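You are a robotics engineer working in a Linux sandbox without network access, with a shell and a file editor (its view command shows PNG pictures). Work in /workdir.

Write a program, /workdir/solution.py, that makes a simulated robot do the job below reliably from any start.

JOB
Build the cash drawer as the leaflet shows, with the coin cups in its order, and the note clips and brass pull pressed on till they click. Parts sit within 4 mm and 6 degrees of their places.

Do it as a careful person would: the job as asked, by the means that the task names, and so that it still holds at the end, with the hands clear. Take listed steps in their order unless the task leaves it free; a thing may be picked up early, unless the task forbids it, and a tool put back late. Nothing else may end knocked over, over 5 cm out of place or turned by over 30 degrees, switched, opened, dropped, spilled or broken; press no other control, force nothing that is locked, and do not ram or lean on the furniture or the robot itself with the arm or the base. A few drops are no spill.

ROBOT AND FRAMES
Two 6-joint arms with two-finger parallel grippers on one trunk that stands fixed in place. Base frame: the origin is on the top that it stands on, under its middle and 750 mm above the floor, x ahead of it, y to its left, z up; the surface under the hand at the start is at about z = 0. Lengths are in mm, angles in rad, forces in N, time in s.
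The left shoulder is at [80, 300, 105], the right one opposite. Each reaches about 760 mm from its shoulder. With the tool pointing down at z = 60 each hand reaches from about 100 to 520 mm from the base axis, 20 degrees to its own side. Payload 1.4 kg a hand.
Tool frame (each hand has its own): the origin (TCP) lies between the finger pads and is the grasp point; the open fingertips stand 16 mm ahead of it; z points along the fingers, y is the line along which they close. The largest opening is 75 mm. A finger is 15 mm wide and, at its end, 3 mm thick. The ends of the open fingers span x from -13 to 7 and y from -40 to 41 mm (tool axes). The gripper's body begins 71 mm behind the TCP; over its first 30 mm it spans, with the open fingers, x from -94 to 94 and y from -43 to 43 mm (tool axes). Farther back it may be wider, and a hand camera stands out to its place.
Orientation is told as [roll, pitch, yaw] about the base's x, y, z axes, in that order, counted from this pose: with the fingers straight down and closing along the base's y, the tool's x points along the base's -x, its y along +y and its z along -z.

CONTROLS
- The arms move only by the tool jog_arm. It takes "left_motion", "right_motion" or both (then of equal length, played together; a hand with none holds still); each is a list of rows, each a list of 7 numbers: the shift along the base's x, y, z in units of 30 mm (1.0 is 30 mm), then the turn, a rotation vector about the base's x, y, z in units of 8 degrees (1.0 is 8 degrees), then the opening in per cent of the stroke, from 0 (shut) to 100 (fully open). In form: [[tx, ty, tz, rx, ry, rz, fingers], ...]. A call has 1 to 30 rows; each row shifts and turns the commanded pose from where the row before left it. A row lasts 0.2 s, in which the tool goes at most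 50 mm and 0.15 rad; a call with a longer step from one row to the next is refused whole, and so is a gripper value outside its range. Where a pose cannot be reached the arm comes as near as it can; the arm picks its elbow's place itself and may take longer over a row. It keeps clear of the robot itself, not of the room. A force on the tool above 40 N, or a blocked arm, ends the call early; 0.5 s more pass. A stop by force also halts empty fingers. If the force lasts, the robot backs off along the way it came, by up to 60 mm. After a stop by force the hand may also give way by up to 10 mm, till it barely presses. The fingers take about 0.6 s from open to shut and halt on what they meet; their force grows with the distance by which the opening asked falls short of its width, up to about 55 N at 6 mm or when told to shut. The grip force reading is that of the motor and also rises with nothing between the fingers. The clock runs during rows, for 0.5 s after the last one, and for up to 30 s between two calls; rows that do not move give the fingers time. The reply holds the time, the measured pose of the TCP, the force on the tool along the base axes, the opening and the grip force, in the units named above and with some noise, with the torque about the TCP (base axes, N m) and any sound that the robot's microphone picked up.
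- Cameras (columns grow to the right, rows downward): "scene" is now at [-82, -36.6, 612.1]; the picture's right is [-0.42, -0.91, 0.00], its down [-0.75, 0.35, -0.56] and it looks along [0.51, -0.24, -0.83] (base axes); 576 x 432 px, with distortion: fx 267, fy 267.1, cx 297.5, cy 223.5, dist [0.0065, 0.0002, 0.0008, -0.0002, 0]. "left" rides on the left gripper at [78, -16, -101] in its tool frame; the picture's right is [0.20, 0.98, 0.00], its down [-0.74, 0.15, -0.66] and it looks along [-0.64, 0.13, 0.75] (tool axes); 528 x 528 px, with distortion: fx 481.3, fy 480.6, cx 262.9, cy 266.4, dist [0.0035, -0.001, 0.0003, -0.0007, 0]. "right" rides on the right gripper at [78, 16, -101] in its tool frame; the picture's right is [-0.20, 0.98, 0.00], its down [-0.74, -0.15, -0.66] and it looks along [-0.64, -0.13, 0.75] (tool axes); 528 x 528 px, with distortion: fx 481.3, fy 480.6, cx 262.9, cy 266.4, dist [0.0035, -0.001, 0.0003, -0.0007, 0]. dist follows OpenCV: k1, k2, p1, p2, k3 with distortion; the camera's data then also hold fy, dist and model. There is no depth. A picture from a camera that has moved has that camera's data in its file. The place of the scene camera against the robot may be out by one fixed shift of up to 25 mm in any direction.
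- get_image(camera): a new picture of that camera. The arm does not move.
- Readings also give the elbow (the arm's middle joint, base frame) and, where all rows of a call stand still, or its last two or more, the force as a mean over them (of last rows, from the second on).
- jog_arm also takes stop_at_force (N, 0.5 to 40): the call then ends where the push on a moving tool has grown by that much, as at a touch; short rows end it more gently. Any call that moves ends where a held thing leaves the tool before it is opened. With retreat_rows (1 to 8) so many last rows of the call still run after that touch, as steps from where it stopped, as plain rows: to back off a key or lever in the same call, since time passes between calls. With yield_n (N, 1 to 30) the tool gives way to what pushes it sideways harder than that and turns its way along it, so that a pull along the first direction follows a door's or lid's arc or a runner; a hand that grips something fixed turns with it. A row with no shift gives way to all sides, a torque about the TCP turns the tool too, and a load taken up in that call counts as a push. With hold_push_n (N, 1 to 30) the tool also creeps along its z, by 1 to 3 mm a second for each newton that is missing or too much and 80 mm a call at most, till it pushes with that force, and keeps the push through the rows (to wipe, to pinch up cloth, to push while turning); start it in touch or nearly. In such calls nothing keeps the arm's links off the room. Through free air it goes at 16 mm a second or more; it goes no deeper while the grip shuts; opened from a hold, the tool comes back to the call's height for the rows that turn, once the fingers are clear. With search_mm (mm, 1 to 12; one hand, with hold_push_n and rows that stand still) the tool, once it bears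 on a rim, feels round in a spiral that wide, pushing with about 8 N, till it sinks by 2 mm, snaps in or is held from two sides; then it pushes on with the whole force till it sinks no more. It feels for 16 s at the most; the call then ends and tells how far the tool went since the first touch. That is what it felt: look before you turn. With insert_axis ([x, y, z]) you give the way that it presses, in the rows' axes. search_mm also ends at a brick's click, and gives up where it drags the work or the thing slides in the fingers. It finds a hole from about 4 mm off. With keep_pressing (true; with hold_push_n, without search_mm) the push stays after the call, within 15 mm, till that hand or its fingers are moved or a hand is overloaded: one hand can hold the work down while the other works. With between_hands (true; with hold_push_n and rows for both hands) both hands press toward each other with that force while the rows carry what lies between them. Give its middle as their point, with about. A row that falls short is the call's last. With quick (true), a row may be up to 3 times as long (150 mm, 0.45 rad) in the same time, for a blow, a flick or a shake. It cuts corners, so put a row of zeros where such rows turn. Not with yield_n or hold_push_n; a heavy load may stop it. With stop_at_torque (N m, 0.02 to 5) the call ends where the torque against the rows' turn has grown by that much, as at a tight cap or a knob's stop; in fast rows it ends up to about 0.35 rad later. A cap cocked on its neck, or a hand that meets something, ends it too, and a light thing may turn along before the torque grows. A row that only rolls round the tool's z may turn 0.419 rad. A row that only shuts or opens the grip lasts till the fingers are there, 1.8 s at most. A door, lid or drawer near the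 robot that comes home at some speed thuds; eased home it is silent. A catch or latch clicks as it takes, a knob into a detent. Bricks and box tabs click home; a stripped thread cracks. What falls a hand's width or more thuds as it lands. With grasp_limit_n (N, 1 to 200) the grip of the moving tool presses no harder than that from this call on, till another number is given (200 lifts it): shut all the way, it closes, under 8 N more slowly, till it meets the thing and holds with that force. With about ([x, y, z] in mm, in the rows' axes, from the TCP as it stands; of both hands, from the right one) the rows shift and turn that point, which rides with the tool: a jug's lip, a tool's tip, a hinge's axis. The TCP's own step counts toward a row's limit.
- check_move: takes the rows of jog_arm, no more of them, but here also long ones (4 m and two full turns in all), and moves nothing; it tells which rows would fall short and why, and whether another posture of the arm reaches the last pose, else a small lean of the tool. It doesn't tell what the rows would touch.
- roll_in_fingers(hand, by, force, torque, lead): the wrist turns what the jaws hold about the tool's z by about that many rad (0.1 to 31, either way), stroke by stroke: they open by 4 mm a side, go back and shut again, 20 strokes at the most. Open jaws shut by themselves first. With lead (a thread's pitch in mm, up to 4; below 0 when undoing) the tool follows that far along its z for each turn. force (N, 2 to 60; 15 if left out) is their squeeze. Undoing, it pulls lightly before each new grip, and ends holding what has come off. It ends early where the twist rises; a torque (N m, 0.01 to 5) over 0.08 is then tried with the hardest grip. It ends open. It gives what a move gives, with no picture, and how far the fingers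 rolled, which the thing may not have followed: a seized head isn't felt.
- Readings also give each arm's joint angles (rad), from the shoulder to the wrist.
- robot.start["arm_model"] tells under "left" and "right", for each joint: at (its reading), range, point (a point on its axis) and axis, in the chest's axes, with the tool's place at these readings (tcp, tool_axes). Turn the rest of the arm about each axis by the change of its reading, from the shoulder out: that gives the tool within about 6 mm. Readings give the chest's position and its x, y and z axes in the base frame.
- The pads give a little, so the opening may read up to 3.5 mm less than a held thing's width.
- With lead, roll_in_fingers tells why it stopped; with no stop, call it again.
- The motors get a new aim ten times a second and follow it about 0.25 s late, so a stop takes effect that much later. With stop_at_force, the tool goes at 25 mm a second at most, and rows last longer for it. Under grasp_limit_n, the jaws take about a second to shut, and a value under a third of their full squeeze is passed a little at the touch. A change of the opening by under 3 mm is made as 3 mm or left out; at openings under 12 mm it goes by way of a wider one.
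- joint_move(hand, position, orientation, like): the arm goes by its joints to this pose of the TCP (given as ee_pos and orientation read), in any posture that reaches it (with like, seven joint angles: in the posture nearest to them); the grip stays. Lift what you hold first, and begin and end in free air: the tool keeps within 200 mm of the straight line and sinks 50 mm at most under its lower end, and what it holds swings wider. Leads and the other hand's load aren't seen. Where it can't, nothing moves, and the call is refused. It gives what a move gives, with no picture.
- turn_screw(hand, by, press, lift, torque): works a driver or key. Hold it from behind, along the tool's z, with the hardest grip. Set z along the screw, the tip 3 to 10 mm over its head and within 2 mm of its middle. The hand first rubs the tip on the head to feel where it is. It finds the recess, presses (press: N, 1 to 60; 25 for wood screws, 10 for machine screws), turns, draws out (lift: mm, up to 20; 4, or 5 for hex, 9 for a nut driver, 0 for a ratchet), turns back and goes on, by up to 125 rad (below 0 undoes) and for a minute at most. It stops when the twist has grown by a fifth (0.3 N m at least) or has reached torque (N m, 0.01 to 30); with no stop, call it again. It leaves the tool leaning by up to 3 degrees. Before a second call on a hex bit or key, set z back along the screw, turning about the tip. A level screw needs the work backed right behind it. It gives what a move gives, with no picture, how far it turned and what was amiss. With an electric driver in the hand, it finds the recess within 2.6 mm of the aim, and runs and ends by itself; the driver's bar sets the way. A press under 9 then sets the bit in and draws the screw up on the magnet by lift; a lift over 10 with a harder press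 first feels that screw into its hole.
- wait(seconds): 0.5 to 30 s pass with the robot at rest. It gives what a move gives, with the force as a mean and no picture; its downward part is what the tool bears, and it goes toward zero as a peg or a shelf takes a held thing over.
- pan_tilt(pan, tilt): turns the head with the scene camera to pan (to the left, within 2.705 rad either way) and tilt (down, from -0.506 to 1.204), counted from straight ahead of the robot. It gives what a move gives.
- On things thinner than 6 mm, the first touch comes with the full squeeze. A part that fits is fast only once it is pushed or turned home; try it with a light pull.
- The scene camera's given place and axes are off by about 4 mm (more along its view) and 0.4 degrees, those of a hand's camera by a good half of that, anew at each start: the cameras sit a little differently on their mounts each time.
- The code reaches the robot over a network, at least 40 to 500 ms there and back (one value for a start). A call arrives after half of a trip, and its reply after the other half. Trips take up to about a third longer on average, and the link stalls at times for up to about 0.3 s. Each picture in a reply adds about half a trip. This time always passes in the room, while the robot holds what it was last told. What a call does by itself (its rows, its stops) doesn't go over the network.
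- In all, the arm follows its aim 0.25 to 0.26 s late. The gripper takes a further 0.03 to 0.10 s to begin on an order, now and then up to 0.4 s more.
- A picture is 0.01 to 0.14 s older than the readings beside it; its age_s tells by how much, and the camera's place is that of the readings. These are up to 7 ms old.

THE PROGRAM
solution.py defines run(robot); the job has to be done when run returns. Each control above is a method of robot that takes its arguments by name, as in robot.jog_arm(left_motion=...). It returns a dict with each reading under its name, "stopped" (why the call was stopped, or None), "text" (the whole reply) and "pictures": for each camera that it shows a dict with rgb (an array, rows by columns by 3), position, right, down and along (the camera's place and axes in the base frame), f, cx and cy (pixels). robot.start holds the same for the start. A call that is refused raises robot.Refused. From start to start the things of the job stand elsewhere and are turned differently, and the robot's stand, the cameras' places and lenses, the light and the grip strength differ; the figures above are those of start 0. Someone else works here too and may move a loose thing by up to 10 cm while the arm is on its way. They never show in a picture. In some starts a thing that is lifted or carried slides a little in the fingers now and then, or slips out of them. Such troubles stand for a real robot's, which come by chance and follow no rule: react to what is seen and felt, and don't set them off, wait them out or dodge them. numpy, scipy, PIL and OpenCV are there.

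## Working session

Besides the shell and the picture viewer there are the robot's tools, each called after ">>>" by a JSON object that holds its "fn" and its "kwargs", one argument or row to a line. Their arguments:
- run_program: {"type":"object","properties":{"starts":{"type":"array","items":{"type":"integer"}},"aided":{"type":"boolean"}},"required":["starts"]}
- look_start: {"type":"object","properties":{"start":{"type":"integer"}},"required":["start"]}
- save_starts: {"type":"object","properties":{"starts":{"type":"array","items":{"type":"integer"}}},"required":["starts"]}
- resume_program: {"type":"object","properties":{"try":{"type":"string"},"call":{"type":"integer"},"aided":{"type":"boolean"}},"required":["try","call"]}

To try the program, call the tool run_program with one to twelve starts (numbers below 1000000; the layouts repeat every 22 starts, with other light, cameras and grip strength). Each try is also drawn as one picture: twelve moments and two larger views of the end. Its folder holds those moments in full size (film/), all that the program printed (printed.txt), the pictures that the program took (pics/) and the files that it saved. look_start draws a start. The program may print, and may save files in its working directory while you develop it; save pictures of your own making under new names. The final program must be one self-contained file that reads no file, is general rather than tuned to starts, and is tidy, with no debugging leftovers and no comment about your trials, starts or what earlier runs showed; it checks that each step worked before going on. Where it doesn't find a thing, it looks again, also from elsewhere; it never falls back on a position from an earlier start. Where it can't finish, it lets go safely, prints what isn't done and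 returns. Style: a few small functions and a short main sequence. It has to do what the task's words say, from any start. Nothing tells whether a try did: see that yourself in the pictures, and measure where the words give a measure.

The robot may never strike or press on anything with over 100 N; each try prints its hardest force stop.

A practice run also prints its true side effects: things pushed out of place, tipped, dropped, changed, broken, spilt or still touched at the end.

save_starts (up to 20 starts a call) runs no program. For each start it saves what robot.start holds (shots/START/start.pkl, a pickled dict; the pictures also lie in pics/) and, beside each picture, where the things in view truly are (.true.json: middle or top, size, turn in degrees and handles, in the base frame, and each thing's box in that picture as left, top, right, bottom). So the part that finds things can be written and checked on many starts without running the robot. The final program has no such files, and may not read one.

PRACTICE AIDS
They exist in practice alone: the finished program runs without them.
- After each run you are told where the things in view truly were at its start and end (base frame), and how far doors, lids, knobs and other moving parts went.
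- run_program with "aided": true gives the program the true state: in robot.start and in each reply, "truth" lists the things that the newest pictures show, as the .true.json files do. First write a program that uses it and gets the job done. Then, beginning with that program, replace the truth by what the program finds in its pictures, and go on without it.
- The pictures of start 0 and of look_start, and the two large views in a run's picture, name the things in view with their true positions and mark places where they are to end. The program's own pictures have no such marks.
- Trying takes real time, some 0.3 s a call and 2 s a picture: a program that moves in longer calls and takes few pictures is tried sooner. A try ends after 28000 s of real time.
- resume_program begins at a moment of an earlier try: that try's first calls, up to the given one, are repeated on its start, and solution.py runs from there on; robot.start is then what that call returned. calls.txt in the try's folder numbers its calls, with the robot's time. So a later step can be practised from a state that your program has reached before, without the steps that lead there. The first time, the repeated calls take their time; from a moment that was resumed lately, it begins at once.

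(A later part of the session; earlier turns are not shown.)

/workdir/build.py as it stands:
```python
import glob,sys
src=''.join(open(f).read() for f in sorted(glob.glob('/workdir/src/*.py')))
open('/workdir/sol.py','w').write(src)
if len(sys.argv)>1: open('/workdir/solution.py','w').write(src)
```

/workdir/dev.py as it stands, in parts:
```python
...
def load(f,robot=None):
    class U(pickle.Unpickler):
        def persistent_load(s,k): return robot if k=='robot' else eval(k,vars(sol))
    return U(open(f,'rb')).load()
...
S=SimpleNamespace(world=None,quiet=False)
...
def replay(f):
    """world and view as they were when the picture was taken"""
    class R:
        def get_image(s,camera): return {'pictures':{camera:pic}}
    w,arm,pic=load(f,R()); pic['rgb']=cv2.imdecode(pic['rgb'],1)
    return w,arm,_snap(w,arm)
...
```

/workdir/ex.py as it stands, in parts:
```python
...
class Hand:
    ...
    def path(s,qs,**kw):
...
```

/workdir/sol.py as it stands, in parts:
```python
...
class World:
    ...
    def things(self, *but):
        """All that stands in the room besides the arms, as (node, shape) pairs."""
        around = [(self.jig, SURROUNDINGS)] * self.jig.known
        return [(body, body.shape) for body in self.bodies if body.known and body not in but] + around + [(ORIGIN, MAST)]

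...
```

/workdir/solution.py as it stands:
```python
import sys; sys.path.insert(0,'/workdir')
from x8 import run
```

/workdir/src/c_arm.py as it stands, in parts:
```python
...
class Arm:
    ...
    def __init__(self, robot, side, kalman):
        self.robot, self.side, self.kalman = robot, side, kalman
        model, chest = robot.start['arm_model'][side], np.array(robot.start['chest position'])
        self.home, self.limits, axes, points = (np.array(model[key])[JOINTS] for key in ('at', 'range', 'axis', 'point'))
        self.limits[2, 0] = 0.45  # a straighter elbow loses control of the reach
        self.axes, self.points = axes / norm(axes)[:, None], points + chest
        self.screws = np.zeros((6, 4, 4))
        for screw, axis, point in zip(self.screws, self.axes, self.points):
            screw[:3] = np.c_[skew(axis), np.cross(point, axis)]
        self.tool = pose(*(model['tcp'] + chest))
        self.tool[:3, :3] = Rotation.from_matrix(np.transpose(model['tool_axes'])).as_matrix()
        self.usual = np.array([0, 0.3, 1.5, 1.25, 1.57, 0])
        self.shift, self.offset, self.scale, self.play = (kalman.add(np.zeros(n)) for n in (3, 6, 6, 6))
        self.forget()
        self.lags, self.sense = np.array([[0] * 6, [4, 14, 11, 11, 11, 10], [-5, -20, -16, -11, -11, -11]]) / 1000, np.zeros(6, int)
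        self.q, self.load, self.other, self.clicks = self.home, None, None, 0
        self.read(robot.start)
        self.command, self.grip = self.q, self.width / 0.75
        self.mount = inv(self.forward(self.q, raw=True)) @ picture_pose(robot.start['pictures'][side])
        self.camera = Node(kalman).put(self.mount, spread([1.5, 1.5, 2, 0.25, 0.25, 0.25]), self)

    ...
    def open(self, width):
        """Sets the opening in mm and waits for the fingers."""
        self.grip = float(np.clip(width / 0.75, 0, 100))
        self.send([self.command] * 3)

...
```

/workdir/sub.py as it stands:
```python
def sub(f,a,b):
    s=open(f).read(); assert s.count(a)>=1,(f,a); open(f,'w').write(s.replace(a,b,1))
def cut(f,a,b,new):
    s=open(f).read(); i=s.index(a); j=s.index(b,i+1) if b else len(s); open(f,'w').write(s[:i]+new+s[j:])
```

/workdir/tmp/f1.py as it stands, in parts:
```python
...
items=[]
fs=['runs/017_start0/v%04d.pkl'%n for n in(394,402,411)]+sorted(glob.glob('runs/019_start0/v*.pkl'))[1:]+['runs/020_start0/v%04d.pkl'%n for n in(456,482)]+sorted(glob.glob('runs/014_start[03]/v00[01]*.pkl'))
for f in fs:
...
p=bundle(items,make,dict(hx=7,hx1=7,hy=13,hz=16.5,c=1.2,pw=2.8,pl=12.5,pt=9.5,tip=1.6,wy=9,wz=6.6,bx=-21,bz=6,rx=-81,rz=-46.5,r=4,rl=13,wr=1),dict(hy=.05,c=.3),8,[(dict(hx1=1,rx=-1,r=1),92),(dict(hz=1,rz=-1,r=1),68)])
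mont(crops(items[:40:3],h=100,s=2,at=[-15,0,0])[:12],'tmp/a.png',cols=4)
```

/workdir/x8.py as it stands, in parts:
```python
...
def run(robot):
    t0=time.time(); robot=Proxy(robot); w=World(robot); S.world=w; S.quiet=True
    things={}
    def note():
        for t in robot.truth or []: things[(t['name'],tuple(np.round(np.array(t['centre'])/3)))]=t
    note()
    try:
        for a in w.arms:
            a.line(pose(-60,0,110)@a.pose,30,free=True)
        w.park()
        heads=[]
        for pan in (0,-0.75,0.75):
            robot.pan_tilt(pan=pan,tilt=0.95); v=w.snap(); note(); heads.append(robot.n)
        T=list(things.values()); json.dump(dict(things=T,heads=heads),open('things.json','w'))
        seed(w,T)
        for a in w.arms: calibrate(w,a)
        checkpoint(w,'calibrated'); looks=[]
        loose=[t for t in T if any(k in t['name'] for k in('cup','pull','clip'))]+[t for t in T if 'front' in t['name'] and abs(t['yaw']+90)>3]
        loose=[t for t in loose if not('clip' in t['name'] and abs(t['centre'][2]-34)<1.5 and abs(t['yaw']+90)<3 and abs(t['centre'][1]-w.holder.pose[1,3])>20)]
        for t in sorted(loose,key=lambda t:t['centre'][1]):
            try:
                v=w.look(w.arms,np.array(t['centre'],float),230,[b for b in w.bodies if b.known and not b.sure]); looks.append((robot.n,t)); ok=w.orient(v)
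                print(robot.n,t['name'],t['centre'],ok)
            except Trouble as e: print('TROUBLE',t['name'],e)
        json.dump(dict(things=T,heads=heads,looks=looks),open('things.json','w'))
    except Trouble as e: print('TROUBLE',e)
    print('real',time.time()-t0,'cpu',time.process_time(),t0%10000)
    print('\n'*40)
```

>>> {"fn": "run_program", "kwargs": {
  "starts": [0,1,2,6,11,12,13,14,17,18],
  "aided": true
}}

```text
start 0: the program ran to its end; ended at 130 s after 50 calls; force stops 0; side effects: none; picture: runs/025_start0/film.png
truly, at the start (base frame, mm): notched cross rail middle [346.0, -560.0, 23.0], turned -90.0 degrees; drawer divider middle [270.0, -560.0, 29.0], turned -90.0 degrees; drawer divider middle [308.0, -560.0, 29.0], turned -90.0 degrees; grooved back board middle [388.0, -560.0, 32.0], turned -90.0 degrees; oak drawer front middle [440.0, -560.0, 41.0], turned -90.0 degrees; coin cup middle [95.0, 53.0, 27.0], turned -154.0 degrees; coin cup middle [310.0, 141.0, 27.0], turned -92.0 degrees; coin cup middle [320.0, 43.0, 27.0], turned 139.0 degrees; coin cup middle [194.0, -11.0, 27.0], turned -81.0 degrees; coin cup middle [121.0, -109.0, 27.0], turned -78.0 degrees; coin cup middle [190.0, 93.0, 27.0], turned 108.0 degrees; note clip middle [426.0, 150.0, 34.0], turned -90.0 degrees; note clip middle [426.0, 100.0, 34.0], turned -90.0 degrees; note clip middle [426.0, 50.0, 34.0], turned -90.0 degrees; brass edge pull middle [455.0, -21.0, 9.0], turned 37.0 degrees; yellow plug middle [331.0, 280.0, 7.0], turned -90.0 degrees
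truly, at the end (base frame, mm): grooved back board middle [388.0, -560.0, 32.0], turned -90.0 degrees; oak drawer front middle [440.0, -560.0, 41.0], turned -90.0 degrees; coin cup middle [95.0, 53.0, 27.0], turned -154.0 degrees; coin cup middle [310.0, 141.0, 27.0], turned -92.0 degrees; coin cup middle [320.0, 43.0, 27.0], turned 139.0 degrees; coin cup middle [194.0, -11.0, 27.0], turned -81.0 degrees; coin cup middle [121.0, -109.0, 27.0], turned -78.0 degrees; coin cup middle [190.0, 93.0, 27.0], turned 108.0 degrees; note clip middle [426.0, 150.0, 34.0], turned -90.0 degrees; note clip middle [426.0, 100.0, 34.0], turned -90.0 degrees; note clip middle [426.0, 50.0, 34.0], turned -90.0 degrees; brass edge pull middle [455.0, -21.0, 9.0], turned 37.0 degrees; yellow plug middle [331.0, 200.0, 7.0], turned -90.0 degrees; yellow lead middle [254.0, 240.0, 3.0]; yellow plug middle [331.0, 280.0, 7.0], turned -90.0 degrees; blue plug middle [331.0, 320.0, 7.0], turned -90.0 degrees
CHECKPOINT calibrated 34 t=92
36 coin cup [121.0, -109.0, 27.0] True
38 brass edge pull [455.0, -21.0, 9.0] True
40 coin cup [194.0, -11.0, 27.0] True
42 coin cup [320.0, 43.0, 27.0] True
44 coin cup [95.0, 53.0, 27.0] False
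46 coin cup [190.0, 93.0, 27.0] False
48 note clip [426.0, 100.0, 34.0] True
50 coin cup [310.0, 141.0, 27.0] True
real 106.21333193778992 cpu 16.423617918 4954.634661436081

start 1: the program crashed; ended at 0 s after 1 calls; force stops 0; side effects: none; picture: runs/025_start1/film.png
truly, at the start (base frame, mm): notched cross rail middle [346.0, -560.0, 23.0], turned -90.0 degrees; drawer divider middle [270.0, -560.0, 29.0], turned -90.0 degrees; drawer divider middle [308.0, -560.0, 29.0], turned -90.0 degrees; grooved back board middle [388.0, -560.0, 32.0], turned -90.0 degrees; oak drawer front middle [141.0, -439.0, 35.0], turned 95.0 degrees; coin cup middle [311.0, 138.0, 27.0], turned 168.0 degrees; coin cup middle [173.0, -68.0, 27.0], turned 92.0 degrees; coin cup middle [107.0, 131.0, 27.0], turned -140.0 degrees; coin cup middle [144.0, -199.0, 27.0], turned 61.0 degrees; coin cup middle [225.0, 77.0, 27.0], turned -93.0 degrees; coin cup middle [88.0, -64.0, 27.0], turned 94.0 degrees; note clip middle [426.0, 150.0, 34.0], turned -90.0 degrees; note clip middle [426.0, 100.0, 34.0], turned -90.0 degrees; note clip middle [330.0, -7.0, 13.0], turned 86.0 degrees; brass edge pull middle [238.0, 161.0, 9.0], turned 0.0 degrees; yellow plug middle [331.0, 280.0, 7.0], turned -90.0 degrees
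truly, at the end (base frame, mm): notched cross rail middle [346.0, -560.0, 23.0], turned -90.0 degrees; drawer divider middle [270.0, -560.0, 29.0], turned -90.0 degrees; drawer divider middle [308.0, -560.0, 29.0], turned -90.0 degrees; grooved back board middle [388.0, -560.0, 32.0], turned -90.0 degrees; oak drawer front middle [141.0, -439.0, 35.0], turned 95.0 degrees; coin cup middle [311.0, 138.0, 27.0], turned 168.0 degrees; coin cup middle [173.0, -68.0, 27.0], turned 92.0 degrees; coin cup middle [107.0, 131.0, 27.0], turned -140.0 degrees; coin cup middle [144.0, -199.0, 27.0], turned 61.0 degrees; coin cup middle [225.0, 77.0, 27.0], turned -93.0 degrees; coin cup middle [88.0, -64.0, 27.0], turned 94.0 degrees; note clip middle [426.0, 150.0, 34.0], turned -90.0 degrees; note clip middle [426.0, 100.0, 34.0], turned -90.0 degrees; note clip middle [330.0, -7.0, 13.0], turned 86.0 degrees; brass edge pull middle [238.0, 161.0, 9.0], turned 0.0 degrees; yellow plug middle [331.0, 280.0, 7.0], turned -90.0 degrees
Traceback (most recent call last):
  File "/workdir/x8.py", line 11, in run
    a.line(pose(-60,0,110)@a.pose,30,free=True)
    ~~~~~~^^^^^^^^^^^^^^^^^^^^^^^^^^^^^^^^^^^^^
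  File "/workdir/dev.py", line 122, in line
    out=_line(a,T,speed,**k); c=sys._getframe(1).f_code.co_name
  File "/workdir/sol.py", line 488, in line
    self.follow(self.solve(poses, self.q, margin=0.012, lever=100)[0], speed, **options)
    ~~~~~~~~~~~^^^^^^^^^^^^^^^^^^^^^^^^^^^^^^^^^^^^^^^^^^^^^^^^^^^^^^^^^^^^^^^^^^^^^^^^^
  File "/workdir/dev.py", line 100, in follow
    try: out=_follow(a,way,speed,force,still,free)
             ~~~~~~~^^^^^^^^^^^^^^^^^^^^^^^^^^^^^^
  File "/workdir/sol.py", line 457, in follow
    self.send(self.evened(commands + commands[-1:] * still))
    ~~~~~~~~~^^^^^^^^^^^^^^^^^^^^^^^^^^^^^^^^^^^^^^^^^^^^^^^
  File "/workdir/sol.py", line 428, in send
    reply = self.robot.jog_arm(**{self.side + '_motion': rows.tolist()}, **options)
  File "/workdir/dev.py", line 16, in g
    r=f(**kw); s.n+=1
Refused: 100.13333333333333 is not a number from 0 to 100

start 2: the program ran to its end; ended at 124 s after 51 calls; force stops 0; side effects: none; picture: runs/025_start2/film.png
truly, at the start (base frame, mm): notched cross rail middle [296.0, -510.0, 23.0], turned -90.0 degrees; drawer divider middle [220.0, -510.0, 29.0], turned -90.0 degrees; drawer divider middle [258.0, -510.0, 29.0], turned -90.0 degrees; grooved back board middle [338.0, -510.0, 32.0], turned -90.0 degrees; oak drawer front middle [390.0, -510.0, 41.0], turned -90.0 degrees; coin cup middle [114.0, 41.0, 27.0], turned 51.0 degrees; coin cup middle [181.0, 185.0, 27.0], turned 17.0 degrees; coin cup middle [-13.0, 106.0, 27.0], turned -19.0 degrees; coin cup middle [69.0, -122.0, 27.0], turned -69.0 degrees; coin cup middle [282.0, 151.0, 27.0], turned -31.0 degrees; coin cup middle [240.0, 68.0, 27.0], turned -87.0 degrees; note clip middle [376.0, 200.0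, 34.0], turned -90.0 degrees; note clip middle [376.0, 150.0, 34.0], turned -90.0 degrees; note clip middle [349.0, 34.0, 13.0], turned 72.0 degrees; brass edge pull middle [287.0, 258.0, 9.0], turned 177.0 degrees; yellow plug middle [290.0, 330.0, 7.0], turned -93.0 degrees
truly, at the end (base frame, mm): coin cup middle [114.0, 41.0, 27.0], turned 51.0 degrees; coin cup middle [181.0, 185.0, 27.0], turned 17.0 degrees; coin cup middle [-13.0, 106.0, 27.0], turned -19.0 degrees; coin cup middle [69.0, -122.0, 27.0], turned -69.0 degrees; coin cup middle [282.0, 151.0, 27.0], turned -31.0 degrees; coin cup middle [240.0, 68.0, 27.0], turned -87.0 degrees; note clip middle [376.0, 200.0, 34.0], turned -90.0 degrees; note clip middle [376.0, 150.0, 34.0], turned -90.0 degrees; note clip middle [349.0, 34.0, 13.0], turned 72.0 degrees; brass edge pull middle [287.0, 258.0, 9.0], turned 177.0 degrees; yellow plug middle [290.0, 330.0, 7.0], turned -93.0 degrees; yellow lead middle [211.0, 293.0, 3.0]; blue plug middle [281.0, 370.0, 7.0], turned -90.0 degrees; blue lead middle [188.0, 455.0, 3.0]; wire brush middle [560.0, 60.0, 120.0], turned -90.0 degrees; blue plug middle [281.0, 540.0, 7.0], turned -90.0 degrees
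CHECKPOINT calibrated 33 t=84
35 coin cup [69.0, -122.0, 27.0] True
37 note clip [349.0, 34.0, 13.0] True
39 coin cup [114.0, 41.0, 27.0] True
41 coin cup [240.0, 68.0, 27.0] True
43 coin cup [-13.0, 106.0, 27.0] False
45 note clip [376.0, 150.0, 34.0] True
47 coin cup [282.0, 151.0, 27.0] False
49 coin cup [181.0, 185.0, 27.0] False
51 brass edge pull [287.0, 258.0, 9.0] False
real 105.46036958694458 cpu 17.073547906 4936.359397172928

start 6: the program crashed; ended at 0 s after 1 calls; force stops 0; side effects: none; picture: runs/025_start6/film.png
truly, at the start (base frame, mm): notched cross rail middle [346.0, -460.0, 23.0], turned -90.0 degrees; drawer divider middle [270.0, -460.0, 29.0], turned -90.0 degrees; drawer divider middle [308.0, -460.0, 29.0], turned -90.0 degrees; grooved back board middle [388.0, -460.0, 32.0], turned -90.0 degrees; oak drawer front middle [440.0, -460.0, 41.0], turned -90.0 degrees; coin cup middle [329.0, 237.0, 27.0], turned -95.0 degrees; coin cup middle [121.0, -117.0, 27.0], turned 5.0 degrees; coin cup middle [191.0, -136.0, 27.0], turned -175.0 degrees; coin cup middle [190.0, 246.0, 27.0], turned -63.0 degrees; coin cup middle [147.0, 73.0, 27.0], turned 141.0 degrees; coin cup middle [64.0, 143.0, 27.0], turned 180.0 degrees; note clip middle [239.0, 135.0, 13.0], turned -179.0 degrees; note clip middle [426.0, 200.0, 34.0], turned -90.0 degrees; note clip middle [426.0, 150.0, 34.0], turned -90.0 degrees; brass edge pull middle [409.0, 93.0, 23.0], turned -90.0 degrees; yellow plug middle [331.0, 300.0, 7.0], turned -90.0 degrees
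truly, at the end (base frame, mm): notched cross rail middle [346.0, -460.0, 23.0], turned -90.0 degrees; drawer divider middle [270.0, -460.0, 29.0], turned -90.0 degrees; drawer divider middle [308.0, -460.0, 29.0], turned -90.0 degrees; grooved back board middle [388.0, -460.0, 32.0], turned -90.0 degrees; oak drawer front middle [440.0, -460.0, 41.0], turned -90.0 degrees; coin cup middle [329.0, 237.0, 27.0], turned -95.0 degrees; coin cup middle [121.0, -117.0, 27.0], turned 5.0 degrees; coin cup middle [191.0, -136.0, 27.0], turned -175.0 degrees; coin cup middle [190.0, 246.0, 27.0], turned -63.0 degrees; coin cup middle [147.0, 73.0, 27.0], turned 141.0 degrees; coin cup middle [64.0, 143.0, 27.0], turned 180.0 degrees; note clip middle [239.0, 135.0, 13.0], turned -179.0 degrees; note clip middle [426.0, 200.0, 34.0], turned -90.0 degrees; note clip middle [426.0, 150.0, 34.0], turned -90.0 degrees; brass edge pull middle [409.0, 93.0, 23.0], turned -90.0 degrees; yellow plug middle [331.0, 300.0, 7.0], turned -90.0 degrees
Traceback (most recent call last):
  File "/workdir/x8.py", line 11, in run
    a.line(pose(-60,0,110)@a.pose,30,free=True)
    ~~~~~~^^^^^^^^^^^^^^^^^^^^^^^^^^^^^^^^^^^^^
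  File "/workdir/dev.py", line 122, in line
    out=_line(a,T,speed,**k); c=sys._getframe(1).f_code.co_name
  File "/workdir/sol.py", line 488, in line
    self.follow(self.solve(poses, self.q, margin=0.012, lever=100)[0], speed, **options)
    ~~~~~~~~~~~^^^^^^^^^^^^^^^^^^^^^^^^^^^^^^^^^^^^^^^^^^^^^^^^^^^^^^^^^^^^^^^^^^^^^^^^^
  File "/workdir/dev.py", line 100, in follow
    try: out=_follow(a,way,speed,force,still,free)
             ~~~~~~~^^^^^^^^^^^^^^^^^^^^^^^^^^^^^^
  File "/workdir/sol.py", line 457, in follow
    self.send(self.evened(commands + commands[-1:] * still))
    ~~~~~~~~~^^^^^^^^^^^^^^^^^^^^^^^^^^^^^^^^^^^^^^^^^^^^^^^
  File "/workdir/sol.py", line 428, in send
    reply = self.robot.jog_arm(**{self.side + '_motion': rows.tolist()}, **options)
  File "/workdir/dev.py", line 16, in g
    r=f(**kw); s.n+=1
Refused: 100.13333333333333 is not a number from 0 to 100

start 11: the program ran to its end; ended at 105 s after 52 calls; force stops 0; side effects: none; picture: runs/025_start11/film.png
truly, at the start (base frame, mm): notched cross rail middle [346.0, -560.0, 23.0], turned -90.0 degrees; drawer divider middle [270.0, -560.0, 29.0], turned -90.0 degrees; drawer divider middle [308.0, -560.0, 29.0], turned -90.0 degrees; grooved back board middle [388.0, -560.0, 32.0], turned -90.0 degrees; oak drawer front middle [440.0, -560.0, 41.0], turned -90.0 degrees; coin cup middle [332.0, 127.0, 27.0], turned -116.0 degrees; coin cup middle [231.0, -8.0, 27.0], turned -26.0 degrees; coin cup middle [165.0, -136.0, 27.0], turned 60.0 degrees; coin cup middle [32.0, -95.0, 27.0], turned 46.0 degrees; coin cup middle [126.0, 3.0, 27.0], turned -119.0 degrees; coin cup middle [325.0, 7.0, 27.0], turned -107.0 degrees; note clip middle [442.0, 164.0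, 33.0], turned -11.0 degrees; note clip middle [205.0, 108.0, 13.0], turned 151.0 degrees; note clip middle [426.0, 50.0, 34.0], turned -90.0 degrees; brass edge pull middle [409.0, -7.0, 23.0], turned -90.0 degrees; yellow plug middle [331.0, 280.0, 7.0], turned -90.0 degrees
truly, at the end (base frame, mm): coin cup middle [332.0, 127.0, 27.0], turned -116.0 degrees; coin cup middle [231.0, -8.0, 27.0], turned -26.0 degrees; coin cup middle [165.0, -136.0, 27.0], turned 60.0 degrees; coin cup middle [32.0, -95.0, 27.0], turned 46.0 degrees; coin cup middle [126.0, 3.0, 27.0], turned -119.0 degrees; coin cup middle [325.0, 7.0, 27.0], turned -107.0 degrees; note clip middle [442.0, 164.0, 33.0], turned -11.0 degrees; note clip middle [205.0, 108.0, 13.0], turned 151.0 degrees; note clip middle [426.0, 50.0, 34.0], turned -90.0 degrees; brass edge pull middle [409.0, -7.0, 23.0], turned -90.0 degrees; yellow plug middle [331.0, 200.0, 7.0], turned -90.0 degrees; yellow plug middle [331.0, 280.0, 7.0], turned -90.0 degrees; yellow lead middle [254.0, 240.0, 3.0]; blue plug middle [331.0, 320.0, 7.0], turned -90.0 degrees; wire brush middle [610.0, 10.0, 120.0], turned -90.0 degrees; blue lead middle [238.0, 405.0, 3.0]
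CHECKPOINT calibrated 34 t=74
36 coin cup [165.0, -136.0, 27.0] True
38 coin cup [32.0, -95.0, 27.0] False
40 coin cup [231.0, -8.0, 27.0] True
42 brass edge pull [409.0, -7.0, 23.0] True
44 coin cup [126.0, 3.0, 27.0] True
46 coin cup [325.0, 7.0, 27.0] True
48 note clip [205.0, 108.0, 13.0] False
50 coin cup [332.0, 127.0, 27.0] True
52 note clip [442.0, 164.0, 33.0] True
real 95.73023676872253 cpu 17.071814039 4945.14212346077

start 12: the program ran to its end; ended at 112 s after 51 calls; force stops 0; side effects: none; picture: runs/025_start12/film.png
truly, at the start (base frame, mm): notched cross rail middle [346.0, -610.0, 23.0], turned -90.0 degrees; drawer divider middle [270.0, -610.0, 29.0], turned -90.0 degrees; drawer divider middle [308.0, -610.0, 29.0], turned -90.0 degrees; grooved back board middle [388.0, -610.0, 32.0], turned -90.0 degrees; oak drawer front middle [440.0, -610.0, 41.0], turned -90.0 degrees; coin cup middle [244.0, 57.0, 27.0], turned -100.0 degrees; coin cup middle [156.0, -45.0, 27.0], turned 170.0 degrees; coin cup middle [257.0, -37.0, 27.0], turned 142.0 degrees; coin cup middle [172.0, -168.0, 27.0], turned 108.0 degrees; coin cup middle [68.0, 85.0, 27.0], turned -143.0 degrees; coin cup middle [141.0, 114.0, 27.0], turned -5.0 degrees; note clip middle [426.0, 100.0, 34.0], turned -90.0 degrees; note clip middle [426.0, 50.0, 34.0], turned -90.0 degrees; note clip middle [426.0, 0.0, 34.0], turned -90.0 degrees; brass edge pull middle [457.0, -68.0, 9.0], turned -148.0 degrees; cash drawer case middle [339.0, -265.0, 30.0], turned -90.0 degrees
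truly, at the end (base frame, mm): coin cup middle [244.0, 57.0, 27.0], turned -100.0 degrees; coin cup middle [156.0, -45.0, 27.0], turned 170.0 degrees; coin cup middle [314.0, 37.0, 27.0], turned 142.0 degrees; coin cup middle [172.0, -168.0, 27.0], turned 108.0 degrees; coin cup middle [68.0, 85.0, 27.0], turned -143.0 degrees; coin cup middle [141.0, 114.0, 27.0], turned -5.0 degrees; note clip middle [426.0, 50.0, 34.0], turned -90.0 degrees; note clip middle [426.0, 0.0, 34.0], turned -90.0 degrees; brass edge pull middle [457.0, -68.0, 9.0], turned -148.0 degrees; yellow lead middle [254.0, 190.0, 3.0]; yellow plug middle [331.0, 230.0, 7.0], turned -90.0 degrees; blue plug middle [331.0, 270.0, 7.0], turned -90.0 degrees; blue lead middle [238.0, 355.0, 3.0]; blue plug middle [331.0, 440.0, 7.0], turned -90.0 degrees
CHECKPOINT calibrated 35 t=81
37 coin cup [172.0, -168.0, 27.0] True
39 brass edge pull [457.0, -68.0, 9.0] True
41 coin cup [156.0, -45.0, 27.0] True
43 coin cup [257.0, -37.0, 27.0] True
45 note clip [426.0, 50.0, 34.0] True
47 coin cup [244.0, 57.0, 27.0] True
49 coin cup [68.0, 85.0, 27.0] False
51 coin cup [141.0, 114.0, 27.0] False
real 96.71650123596191 cpu 15.843004465 4945.278655052185

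start 13: the program crashed; ended at 0 s after 1 calls; force stops 0; side effects: none; picture: runs/025_start13/film.png
truly, at the start (base frame, mm): notched cross rail middle [346.0, -610.0, 23.0], turned -90.0 degrees; drawer divider middle [270.0, -610.0, 29.0], turned -90.0 degrees; drawer divider middle [308.0, -610.0, 29.0], turned -90.0 degrees; grooved back board middle [388.0, -610.0, 32.0], turned -90.0 degrees; oak drawer front middle [440.0, -610.0, 41.0], turned -90.0 degrees; coin cup middle [320.0, 99.0, 27.0], turned 84.0 degrees; coin cup middle [160.0, 162.0, 27.0], turned 9.0 degrees; coin cup middle [319.0, -51.0, 27.0], turned -88.0 degrees; coin cup middle [87.0, -80.0, 27.0], turned 108.0 degrees; coin cup middle [190.0, -29.0, 27.0], turned -43.0 degrees; coin cup middle [159.0, -256.0, 27.0], turned -93.0 degrees; note clip middle [426.0, 100.0, 34.0], turned -90.0 degrees; note clip middle [426.0, 50.0, 34.0], turned -90.0 degrees; note clip middle [426.0, 0.0, 34.0], turned -90.0 degrees; brass edge pull middle [384.0, -77.0, 15.0], turned -87.0 degrees; cash drawer case middle [339.0, -265.0, 30.0], turned -90.0 degrees
truly, at the end (base frame, mm): notched cross rail middle [346.0, -610.0, 23.0], turned -90.0 degrees; drawer divider middle [270.0, -610.0, 29.0], turned -90.0 degrees; drawer divider middle [308.0, -610.0, 29.0], turned -90.0 degrees; grooved back board middle [388.0, -610.0, 32.0], turned -90.0 degrees; oak drawer front middle [440.0, -610.0, 41.0], turned -90.0 degrees; coin cup middle [320.0, 99.0, 27.0], turned 84.0 degrees; coin cup middle [160.0, 162.0, 27.0], turned 9.0 degrees; coin cup middle [319.0, -51.0, 27.0], turned -88.0 degrees; coin cup middle [87.0, -80.0, 27.0], turned 108.0 degrees; coin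 cup middle [190.0, -29.0, 27.0], turned -43.0 degrees; coin cup middle [159.0, -256.0, 27.0], turned -93.0 degrees; note clip middle [426.0, 100.0, 34.0], turned -90.0 degrees; note clip middle [426.0, 50.0, 34.0], turned -90.0 degrees; note clip middle [426.0, 0.0, 34.0], turned -90.0 degrees; brass edge pull middle [384.0, -77.0, 15.0], turned -87.0 degrees; cash drawer case middle [339.0, -265.0, 30.0], turned -90.0 degrees
Traceback (most recent call last):
  File "/workdir/x8.py", line 11, in run
    a.line(pose(-60,0,110)@a.pose,30,free=True)
    ~~~~~~^^^^^^^^^^^^^^^^^^^^^^^^^^^^^^^^^^^^^
  File "/workdir/dev.py", line 122, in line
    out=_line(a,T,speed,**k); c=sys._getframe(1).f_code.co_name
  File "/workdir/sol.py", line 488, in line
    self.follow(self.solve(poses, self.q, margin=0.012, lever=100)[0], speed, **options)
    ~~~~~~~~~~~^^^^^^^^^^^^^^^^^^^^^^^^^^^^^^^^^^^^^^^^^^^^^^^^^^^^^^^^^^^^^^^^^^^^^^^^^
  File "/workdir/dev.py", line 100, in follow
    try: out=_follow(a,way,speed,force,still,free)
             ~~~~~~~^^^^^^^^^^^^^^^^^^^^^^^^^^^^^^
  File "/workdir/sol.py", line 457, in follow
    self.send(self.evened(commands + commands[-1:] * still))
    ~~~~~~~~~^^^^^^^^^^^^^^^^^^^^^^^^^^^^^^^^^^^^^^^^^^^^^^^
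  File "/workdir/sol.py", line 428, in send
    reply = self.robot.jog_arm(**{self.side + '_motion': rows.tolist()}, **options)
  File "/workdir/dev.py", line 16, in g
    r=f(**kw); s.n+=1
Refused: 100.13333333333333 is not a number from 0 to 100

start 14: the program ran to its end; ended at 121 s after 54 calls; force stops 0; side effects: none; picture: runs/025_start14/film.png
truly, at the start (base frame, mm): notched cross rail middle [346.0, -560.0, 23.0], turned -90.0 degrees; drawer divider middle [270.0, -560.0, 29.0], turned -90.0 degrees; drawer divider middle [308.0, -560.0, 29.0], turned -90.0 degrees; grooved back board middle [388.0, -560.0, 32.0], turned -90.0 degrees; oak drawer front middle [440.0, -560.0, 41.0], turned -90.0 degrees; coin cup middle [96.0, 94.0, 27.0], turned 99.0 degrees; coin cup middle [107.0, -14.0, 27.0], turned -43.0 degrees; coin cup middle [321.0, -9.0, 27.0], turned -89.0 degrees; coin cup middle [293.0, 146.0, 27.0], turned 99.0 degrees; coin cup middle [123.0, -176.0, 27.0], turned 33.0 degrees; coin cup middle [197.0, 16.0, 27.0], turned -78.0 degrees; note clip middle [426.0, 150.0, 34.0], turned -90.0 degrees; note clip middle [421.0, 30.0, 13.0], turned 23.0 degrees; note clip middle [303.0, 62.0, 13.0], turned 107.0 degrees; brass edge pull middle [363.0, 223.0, 14.0], turned 53.0 degrees; yellow plug middle [331.0, 280.0, 7.0], turned -90.0 degrees
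truly, at the end (base frame, mm): drawer divider middle [270.0, -560.0, 29.0], turned -90.0 degrees; oak drawer front middle [440.0, -560.0, 41.0], turned -90.0 degrees; coin cup middle [96.0, 94.0, 27.0], turned 99.0 degrees; coin cup middle [107.0, -14.0, 27.0], turned -43.0 degrees; coin cup middle [321.0, -9.0, 27.0], turned -89.0 degrees; coin cup middle [293.0, 146.0, 27.0], turned 99.0 degrees; coin cup middle [123.0, -176.0, 27.0], turned 33.0 degrees; coin cup middle [197.0, 16.0, 27.0], turned -78.0 degrees; note clip middle [426.0, 150.0, 34.0], turned -90.0 degrees; note clip middle [421.0, 30.0, 13.0], turned 23.0 degrees; note clip middle [303.0, 62.0, 13.0], turned 107.0 degrees; brass edge pull middle [363.0, 223.0, 14.0], turned 53.0 degrees; yellow plug middle [331.0, 201.0, 7.0], turned -89.0 degrees; yellow lead middle [254.0, 240.0, 3.0]; yellow plug middle [331.0, 280.0, 7.0], turned -90.0 degrees; blue plug middle [331.0, 320.0, 7.0], turned -90.0 degrees
CHECKPOINT calibrated 36 t=83
38 coin cup [123.0, -176.0, 27.0] True
40 coin cup [107.0, -14.0, 27.0] True
42 coin cup [321.0, -9.0, 27.0] True
44 coin cup [197.0, 16.0, 27.0] True
46 note clip [421.0, 30.0, 13.0] True
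48 note clip [303.0, 62.0, 13.0] True
50 coin cup [96.0, 94.0, 27.0] False
52 coin cup [293.0, 146.0, 27.0] True
54 brass edge pull [363.0, 223.0, 14.0] True
real 103.69404435157776 cpu 17.067015001 4954.381935119629

start 17: the program ran to its end; ended at 104 s after 50 calls; force stops 0; side effects: none; picture: runs/025_start17/film.png
truly, at the start (base frame, mm): notched cross rail middle [346.0, -510.0, 23.0], turned -90.0 degrees; drawer divider middle [270.0, -510.0, 29.0], turned -90.0 degrees; drawer divider middle [308.0, -510.0, 29.0], turned -90.0 degrees; grooved back board middle [388.0, -510.0, 32.0], turned -90.0 degrees; oak drawer front middle [440.0, -510.0, 41.0], turned -90.0 degrees; coin cup middle [115.0, -7.0, 27.0], turned 63.0 degrees; coin cup middle [120.0, -159.0, 27.0], turned 66.0 degrees; coin cup middle [275.0, 37.0, 27.0], turned 65.0 degrees; coin cup middle [42.0, 100.0, 27.0], turned 28.0 degrees; coin cup middle [123.0, 140.0, 27.0], turned -8.0 degrees; coin cup middle [205.0, 121.0, 27.0], turned -130.0 degrees; note clip middle [426.0, 200.0, 34.0], turned -90.0 degrees; note clip middle [426.0, 150.0, 34.0], turned -90.0 degrees; note clip middle [426.0, 100.0, 34.0], turned -90.0 degrees; brass edge pull middle [497.0, -139.0, 9.0], turned -3.0 degrees; yellow plug middle [331.0, 330.0, 7.0], turned -90.0 degrees
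truly, at the end (base frame, mm): coin cup middle [115.0, -7.0, 27.0], turned 63.0 degrees; coin cup middle [120.0, -159.0, 27.0], turned 66.0 degrees; coin cup middle [275.0, 37.0, 27.0], turned 65.0 degrees; coin cup middle [42.0, 100.0, 27.0], turned 28.0 degrees; coin cup middle [123.0, 140.0, 27.0], turned -8.0 degrees; coin cup middle [205.0, 121.0, 27.0], turned -130.0 degrees; note clip middle [426.0, 200.0, 34.0], turned -90.0 degrees; note clip middle [426.0, 150.0, 34.0], turned -90.0 degrees; note clip middle [426.0, 100.0, 34.0], turned -90.0 degrees; brass edge pull middle [497.0, -139.0, 9.0], turned -3.0 degrees; wire brush middle [610.0, 60.0, 120.0], turned -90.0 degrees; yellow plug middle [331.0, 250.0, 7.0], turned -90.0 degrees; cash drawer case middle [339.0, -165.0, 30.0], turned -90.0 degrees; yellow plug middle [331.0, 330.0, 7.0], turned -90.0 degrees; yellow lead middle [254.0, 290.0, 3.0]; blue plug middle [331.0, 370.0, 7.0], turned -90.0 degrees
CHECKPOINT calibrated 34 t=74
36 coin cup [120.0, -159.0, 27.0] True
38 brass edge pull [497.0, -139.0, 9.0] True
40 coin cup [115.0, -7.0, 27.0] True
42 coin cup [275.0, 37.0, 27.0] True
44 coin cup [42.0, 100.0, 27.0] False
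46 coin cup [205.0, 121.0, 27.0] False
48 coin cup [123.0, 140.0, 27.0] False
50 note clip [426.0, 150.0, 34.0] True
real 93.14779448509216 cpu 15.144021202 4946.572182893753

start 18: the program ran to its end; ended at 120 s after 55 calls; force stops 0; side effects: none; picture: runs/025_start18/film.png
truly, at the start (base frame, mm): notched cross rail middle [346.0, -560.0, 23.0], turned -90.0 degrees; drawer divider middle [270.0, -560.0, 29.0], turned -90.0 degrees; drawer divider middle [308.0, -560.0, 29.0], turned -90.0 degrees; grooved back board middle [388.0, -560.0, 32.0], turned -90.0 degrees; oak drawer front middle [440.0, -560.0, 41.0], turned -90.0 degrees; coin cup middle [312.0, 105.0, 27.0], turned -48.0 degrees; coin cup middle [157.0, 166.0, 27.0], turned -93.0 degrees; coin cup middle [336.0, -12.0, 27.0], turned -93.0 degrees; coin cup middle [159.0, -307.0, 27.0], turned -127.0 degrees; coin cup middle [256.0, 8.0, 27.0], turned 179.0 degrees; coin cup middle [94.0, 46.0, 27.0], turned -166.0 degrees; note clip middle [398.0, 50.0, 13.0], turned 94.0 degrees; note clip middle [438.0, 145.0, 35.0], turned -38.0 degrees; note clip middle [112.0, -131.0, 13.0], turned 172.0 degrees; brass edge pull middle [409.0, -7.0, 23.0], turned -90.0 degrees; yellow plug middle [331.0, 280.0, 7.0], turned -90.0 degrees
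truly, at the end (base frame, mm): notched cross rail middle [346.0, -560.0, 23.0], turned -90.0 degrees; grooved back board middle [388.0, -560.0, 32.0], turned -90.0 degrees; oak drawer front middle [440.0, -560.0, 41.0], turned -90.0 degrees; coin cup middle [312.0, 105.0, 27.0], turned -48.0 degrees; coin cup middle [157.0, 166.0, 27.0], turned -93.0 degrees; coin cup middle [336.0, -12.0, 27.0], turned -93.0 degrees; coin cup middle [159.0, -307.0, 27.0], turned -127.0 degrees; coin cup middle [256.0, 8.0, 27.0], turned 179.0 degrees; coin cup middle [94.0, 46.0, 27.0], turned -166.0 degrees; note clip middle [398.0, 50.0, 13.0], turned 94.0 degrees; note clip middle [438.0, 145.0, 35.0], turned -38.0 degrees; note clip middle [112.0, -131.0, 13.0], turned 172.0 degrees; brass edge pull middle [409.0, -7.0, 23.0], turned -90.0 degrees; yellow lead middle [254.0, 240.0, 3.0]; yellow plug middle [331.0, 200.0, 7.0], turned -90.0 degrees; blue plug middle [331.0, 320.0, 7.0], turned -90.0 degrees
CHECKPOINT calibrated 32 t=67
37 coin cup [159.0, -307.0, 27.0] True
39 note clip [112.0, -131.0, 13.0] False
41 coin cup [336.0, -12.0, 27.0] True
43 brass edge pull [409.0, -7.0, 23.0] True
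45 coin cup [256.0, 8.0, 27.0] True
47 coin cup [94.0, 46.0, 27.0] False
49 note clip [398.0, 50.0, 13.0] True
51 coin cup [312.0, 105.0, 27.0] True
53 note clip [438.0, 145.0, 35.0] True
55 coin cup [157.0, 166.0, 27.0] False
real 105.36026430130005 cpu 18.297701855 4934.9962849617
```

```bash
cd /workdir; for d in $(ls -d runs/* | tail -10); do echo $d $(grep -c True $d/printed.txt) $(grep "False\|TROUBLE\|real\|FAILED" $d/printed.txt | cut -c1-120); done
```

```text
runs/025_start0 6 44 coin cup [95.0, 53.0, 27.0] False 46 coin cup [190.0, 93.0, 27.0] False real 106.21333193778992 cpu 16.423617918 4954.634661436081
runs/025_start1 1
runs/025_start11 7 38 coin cup [32.0, -95.0, 27.0] False 48 note clip [205.0, 108.0, 13.0] False real 95.73023676872253 cpu 17.071814039 4945.14212346077
runs/025_start12 6 49 coin cup [68.0, 85.0, 27.0] False 51 coin cup [141.0, 114.0, 27.0] False real 96.71650123596191 cpu 15.843004465 4945.278655052185
runs/025_start13 1
runs/025_start14 8 50 coin cup [96.0, 94.0, 27.0] False real 103.69404435157776 cpu 17.067015001 4954.381935119629
runs/025_start17 5 44 coin cup [42.0, 100.0, 27.0] False 46 coin cup [205.0, 121.0, 27.0] False 48 coin cup [123.0, 140.0, 27.0] False real 93.14779448509216 cpu 15.144021202 4946.572182893753
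runs/025_start18 7 39 note clip [112.0, -131.0, 13.0] False 47 coin cup [94.0, 46.0, 27.0] False 55 coin cup [157.0, 166.0, 27.0] False real 105.36026430130005 cpu 18.297701855 4934.9962849617
runs/025_start2 5 43 coin cup [-13.0, 106.0, 27.0] False 47 coin cup [282.0, 151.0, 27.0] False 49 coin cup [181.0, 185.0, 27.0] False 51 brass edge pull [287.0, 258.0, 9.0] False real 105.46036958694458 cpu 17.073547906 4936.359397172928
runs/025_start6 1
```

```bash
cd /workdir && python - <<'E'
from sub import *
sub('src/c_arm.py',"self.command, self.grip = self.q, self.width / 0.75","self.command, self.grip = self.q, min(100, self.width / 0.75)")
sub('x8.py',"    t0=time.time();","    sys.stdout=open('log.txt','w',buffering=1); t0=time.time();")
E
python build.py
```

```text
(no output)
```

>>> {"fn": "run_program", "kwargs": {
  "starts": [1,6,7,8,13],
  "aided": true
}}

```text
start 1: the program ran to its end; ended at 122 s after 52 calls; force stops 0; side effects: none; picture: runs/026_start1/film.png
truly, at the start (base frame, mm): notched cross rail middle [346.0, -560.0, 23.0], turned -90.0 degrees; drawer divider middle [270.0, -560.0, 29.0], turned -90.0 degrees; drawer divider middle [308.0, -560.0, 29.0], turned -90.0 degrees; grooved back board middle [388.0, -560.0, 32.0], turned -90.0 degrees; oak drawer front middle [141.0, -439.0, 35.0], turned 95.0 degrees; coin cup middle [311.0, 138.0, 27.0], turned 168.0 degrees; coin cup middle [173.0, -68.0, 27.0], turned 92.0 degrees; coin cup middle [107.0, 131.0, 27.0], turned -140.0 degrees; coin cup middle [144.0, -199.0, 27.0], turned 61.0 degrees; coin cup middle [225.0, 77.0, 27.0], turned -93.0 degrees; coin cup middle [88.0, -64.0, 27.0], turned 94.0 degrees; note clip middle [426.0, 150.0, 34.0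], turned -90.0 degrees; note clip middle [426.0, 100.0, 34.0], turned -90.0 degrees; note clip middle [330.0, -7.0, 13.0], turned 86.0 degrees; brass edge pull middle [238.0, 161.0, 9.0], turned 0.0 degrees; yellow plug middle [331.0, 280.0, 7.0], turned -90.0 degrees
truly, at the end (base frame, mm): oak drawer front middle [141.0, -439.0, 35.0], turned 95.0 degrees; coin cup middle [311.0, 138.0, 27.0], turned 168.0 degrees; coin cup middle [173.0, -68.0, 27.0], turned 92.0 degrees; coin cup middle [107.0, 131.0, 27.0], turned -140.0 degrees; coin cup middle [144.0, -199.0, 27.0], turned 61.0 degrees; coin cup middle [225.0, 77.0, 27.0], turned -93.0 degrees; coin cup middle [88.0, -64.0, 27.0], turned 94.0 degrees; note clip middle [426.0, 150.0, 34.0], turned -90.0 degrees; note clip middle [426.0, 100.0, 34.0], turned -90.0 degrees; note clip middle [330.0, -7.0, 13.0], turned 86.0 degrees; brass edge pull middle [238.0, 161.0, 9.0], turned 0.0 degrees; yellow lead middle [254.0, 240.0, 3.0]; yellow plug middle [331.0, 200.0, 7.0], turned -90.0 degrees; yellow plug middle [331.0, 280.0, 7.0], turned -90.0 degrees; blue plug middle [331.0, 320.0, 7.0], turned -90.0 degrees; blue lead middle [238.0, 405.0, 3.0]

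start 6: the program ran to its end; ended at 104 s after 51 calls; force stops 0; side effects: none; picture: runs/026_start6/film.png
truly, at the start (base frame, mm): notched cross rail middle [346.0, -460.0, 23.0], turned -90.0 degrees; drawer divider middle [270.0, -460.0, 29.0], turned -90.0 degrees; drawer divider middle [308.0, -460.0, 29.0], turned -90.0 degrees; grooved back board middle [388.0, -460.0, 32.0], turned -90.0 degrees; oak drawer front middle [440.0, -460.0, 41.0], turned -90.0 degrees; coin cup middle [329.0, 237.0, 27.0], turned -95.0 degrees; coin cup middle [121.0, -117.0, 27.0], turned 5.0 degrees; coin cup middle [191.0, -136.0, 27.0], turned -175.0 degrees; coin cup middle [190.0, 246.0, 27.0], turned -63.0 degrees; coin cup middle [147.0, 73.0, 27.0], turned 141.0 degrees; coin cup middle [64.0, 143.0, 27.0], turned 180.0 degrees; note clip middle [239.0, 135.0, 13.0], turned -179.0 degrees; note clip middle [426.0, 200.0, 34.0], turned -90.0 degrees; note clip middle [426.0, 150.0, 34.0], turned -90.0 degrees; brass edge pull middle [409.0, 93.0, 23.0], turned -90.0 degrees; yellow plug middle [331.0, 300.0, 7.0], turned -90.0 degrees
truly, at the end (base frame, mm): coin cup middle [329.0, 237.0, 27.0], turned -95.0 degrees; coin cup middle [121.0, -117.0, 27.0], turned 5.0 degrees; coin cup middle [191.0, -136.0, 27.0], turned -175.0 degrees; coin cup middle [190.0, 246.0, 27.0], turned -63.0 degrees; coin cup middle [147.0, 73.0, 27.0], turned 141.0 degrees; coin cup middle [64.0, 143.0, 27.0], turned 180.0 degrees; note clip middle [239.0, 135.0, 13.0], turned -179.0 degrees; note clip middle [426.0, 200.0, 34.0], turned -90.0 degrees; note clip middle [426.0, 150.0, 34.0], turned -90.0 degrees; brass edge pull middle [409.0, 93.0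, 23.0], turned -90.0 degrees; yellow lead middle [254.0, 340.0, 3.0]; yellow plug middle [331.0, 300.0, 7.0], turned -90.0 degrees; yellow plug middle [331.0, 380.0, 7.0], turned -90.0 degrees; blue plug middle [331.0, 420.0, 7.0], turned -90.0 degrees; blue lead middle [238.0, 505.0, 3.0]; cash drawer case middle [339.0, -115.0, 30.0], turned -90.0 degrees

start 7: the program ran to its end; ended at 115 s after 52 calls; force stops 0; side effects: none; picture: runs/026_start7/film.png
truly, at the start (base frame, mm): notched cross rail middle [346.0, -260.0, 23.0], turned -90.0 degrees; drawer divider middle [270.0, -260.0, 29.0], turned -90.0 degrees; drawer divider middle [308.0, -260.0, 29.0], turned -90.0 degrees; grooved back board middle [388.0, -260.0, 32.0], turned -90.0 degrees; oak drawer front middle [440.0, -260.0, 41.0], turned -90.0 degrees; coin cup middle [258.0, 314.0, 27.0], turned 21.0 degrees; coin cup middle [328.0, 415.0, 27.0], turned -93.0 degrees; coin cup middle [336.0, 309.0, 27.0], turned 18.0 degrees; coin cup middle [140.0, 73.0, 27.0], turned 14.0 degrees; coin cup middle [186.0, 465.0, 27.0], turned -59.0 degrees; coin cup middle [451.0, 286.0, 27.0], turned 13.0 degrees; note clip middle [426.0, 450.0, 34.0], turned -90.0 degrees; note clip middle [426.0, 400.0, 34.0], turned -90.0 degrees; note clip middle [426.0, 350.0, 34.0], turned -90.0 degrees; brass edge pull middle [173.0, 167.0, 9.0], turned 1.0 degrees; wire brush middle [610.0, 310.0, 120.0], turned -90.0 degrees
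truly, at the end (base frame, mm): notched cross rail middle [346.0, -260.0, 23.0], turned -90.0 degrees; drawer divider middle [270.0, -260.0, 29.0], turned -90.0 degrees; drawer divider middle [308.0, -260.0, 29.0], turned -90.0 degrees; grooved back board middle [388.0, -260.0, 32.0], turned -90.0 degrees; oak drawer front middle [440.0, -260.0, 41.0], turned -90.0 degrees; coin cup middle [258.0, 314.0, 27.0], turned 21.0 degrees; coin cup middle [328.0, 415.0, 27.0], turned -93.0 degrees; coin cup middle [336.0, 309.0, 27.0], turned 18.0 degrees; coin cup middle [140.0, 73.0, 27.0], turned 14.0 degrees; coin cup middle [186.0, 465.0, 27.0], turned -59.0 degrees; coin cup middle [451.0, 286.0, 27.0], turned 13.0 degrees; note clip middle [426.0, 450.0, 34.0], turned -90.0 degrees; note clip middle [426.0, 400.0, 34.0], turned -90.0 degrees; note clip middle [426.0, 350.0, 34.0], turned -90.0 degrees; brass edge pull middle [173.0, 167.0, 9.0], turned 1.0 degrees; yellow lead middle [254.0, 540.0, 3.0]

start 8: the program ran to its end; ended at 106 s after 50 calls; force stops 0; side effects: none; picture: runs/026_start8/film.png
truly, at the start (base frame, mm): notched cross rail middle [346.0, -510.0, 23.0], turned -90.0 degrees; drawer divider middle [270.0, -510.0, 29.0], turned -90.0 degrees; drawer divider middle [308.0, -510.0, 29.0], turned -90.0 degrees; grooved back board middle [388.0, -510.0, 32.0], turned -90.0 degrees; oak drawer front middle [440.0, -510.0, 41.0], turned -90.0 degrees; coin cup middle [245.0, 202.0, 27.0], turned -26.0 degrees; coin cup middle [67.0, -90.0, 27.0], turned 28.0 degrees; coin cup middle [292.0, 47.0, 27.0], turned -84.0 degrees; coin cup middle [190.0, 51.0, 27.0], turned -116.0 degrees; coin cup middle [318.0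, 121.0, 27.0], turned 10.0 degrees; coin cup middle [160.0, -40.0, 27.0], turned 150.0 degrees; note clip middle [135.0, 160.0, 13.0], turned 156.0 degrees; note clip middle [426.0, 150.0, 34.0], turned -90.0 degrees; note clip middle [426.0, 100.0, 34.0], turned -90.0 degrees; brass edge pull middle [409.0, 43.0, 23.0], turned -90.0 degrees; yellow plug middle [331.0, 330.0, 7.0], turned -90.0 degrees
truly, at the end (base frame, mm): oak drawer front middle [440.0, -510.0, 41.0], turned -90.0 degrees; coin cup middle [245.0, 202.0, 27.0], turned -26.0 degrees; coin cup middle [67.0, -90.0, 27.0], turned 28.0 degrees; coin cup middle [292.0, 47.0, 27.0], turned -84.0 degrees; coin cup middle [190.0, 51.0, 27.0], turned -116.0 degrees; coin cup middle [318.0, 121.0, 27.0], turned 10.0 degrees; coin cup middle [160.0, -40.0, 27.0], turned 150.0 degrees; note clip middle [135.0, 160.0, 13.0], turned 156.0 degrees; note clip middle [426.0, 150.0, 34.0], turned -90.0 degrees; note clip middle [426.0, 100.0, 34.0], turned -90.0 degrees; brass edge pull middle [409.0, 43.0, 23.0], turned -90.0 degrees; yellow lead middle [254.0, 290.0, 3.0]; yellow plug middle [331.0, 250.0, 7.0], turned -90.0 degrees; yellow plug middle [331.0, 330.0, 7.0], turned -90.0 degrees; blue plug middle [331.0, 370.0, 7.0], turned -90.0 degrees; blue lead middle [238.0, 455.0, 3.0]

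start 13: the program ran to its end; ended at 119 s after 52 calls; force stops 0; side effects: none; picture: runs/026_start13/film.png
truly, at the start (base frame, mm): notched cross rail middle [346.0, -610.0, 23.0], turned -90.0 degrees; drawer divider middle [270.0, -610.0, 29.0], turned -90.0 degrees; drawer divider middle [308.0, -610.0, 29.0], turned -90.0 degrees; grooved back board middle [388.0, -610.0, 32.0], turned -90.0 degrees; oak drawer front middle [440.0, -610.0, 41.0], turned -90.0 degrees; coin cup middle [320.0, 99.0, 27.0], turned 84.0 degrees; coin cup middle [160.0, 162.0, 27.0], turned 9.0 degrees; coin cup middle [319.0, -51.0, 27.0], turned -88.0 degrees; coin cup middle [87.0, -80.0, 27.0], turned 108.0 degrees; coin cup middle [190.0, -29.0, 27.0], turned -43.0 degrees; coin cup middle [159.0, -256.0, 27.0], turned -93.0 degrees; note clip middle [426.0, 100.0, 34.0], turned -90.0 degrees; note clip middle [426.0, 50.0, 34.0], turned -90.0 degrees; note clip middle [426.0, 0.0, 34.0], turned -90.0 degrees; brass edge pull middle [384.0, -77.0, 15.0], turned -87.0 degrees; cash drawer case middle [339.0, -265.0, 30.0], turned -90.0 degrees
truly, at the end (base frame, mm): coin cup middle [320.0, 99.0, 27.0], turned 84.0 degrees; coin cup middle [160.0, 162.0, 27.0], turned 9.0 degrees; coin cup middle [319.0, -51.0, 27.0], turned -88.0 degrees; coin cup middle [87.0, -80.0, 27.0], turned 108.0 degrees; coin cup middle [190.0, -29.0, 27.0], turned -43.0 degrees; coin cup middle [159.0, -256.0, 27.0], turned -93.0 degrees; note clip middle [426.0, 100.0, 34.0], turned -90.0 degrees; note clip middle [426.0, 50.0, 34.0], turned -90.0 degrees; note clip middle [426.0, 0.0, 34.0], turned -90.0 degrees; brass edge pull middle [384.0, -77.0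, 15.0], turned -87.0 degrees; yellow lead middle [254.0, 190.0, 3.0]; yellow plug middle [331.0, 150.0, 7.0], turned -90.0 degrees; blue lead middle [238.0, 355.0, 3.0]; blue plug middle [331.0, 440.0, 7.0], turned -90.0 degrees
```

```bash
cd /workdir && grep -H "TROUBLE\|FAILED" runs/026*/log.txt | cut -c1-150; cat > data.py <<'E'
from dev import *
import json,glob
S.quiet=True
RUNS={int(d.split('start')[1]):d for d in sorted(glob.glob('/workdir/runs/02[56]_start*')) if os.path.exists(d+'/things.json')}
def info(n): return json.load(open(RUNS[n]+'/things.json'))
def view_of(n,k): 
    w,a,v=replay(RUNS[n]+'/v%04d.pkl'%k); return w,a,v
def sheet(ims,cols,f='tmp/a.png'):
    h=max(i.shape[0] for i in ims); w=max(i.shape[1] for i in ims); rows=-(-len(ims)//cols); out=np.zeros((rows*h,cols*w,3),np.uint8)
    for k,i in enumerate(ims): out[k//cols*h:k//cols*h+i.shape[0],k%cols*w:k%cols*w+i.shape[1]]=i
    cv2.imwrite('/workdir/'+f,out[...,::-1])
def label(im,s):
    im=np.ascontiguousarray(im); cv2.putText(im,s,(3,14),0,.5,(255,255,0),1,cv2.LINE_AA); return im
E
python - <<'E'
from data import *
ims=[]
for n in (1,18):
    for k in np.array(info(n)['heads'])[[2,0,1]]: ims.append(label(view_of(n,k)[2].rgb,str(n)))
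sheet(ims,3)
E
```

```text
(no output)
```

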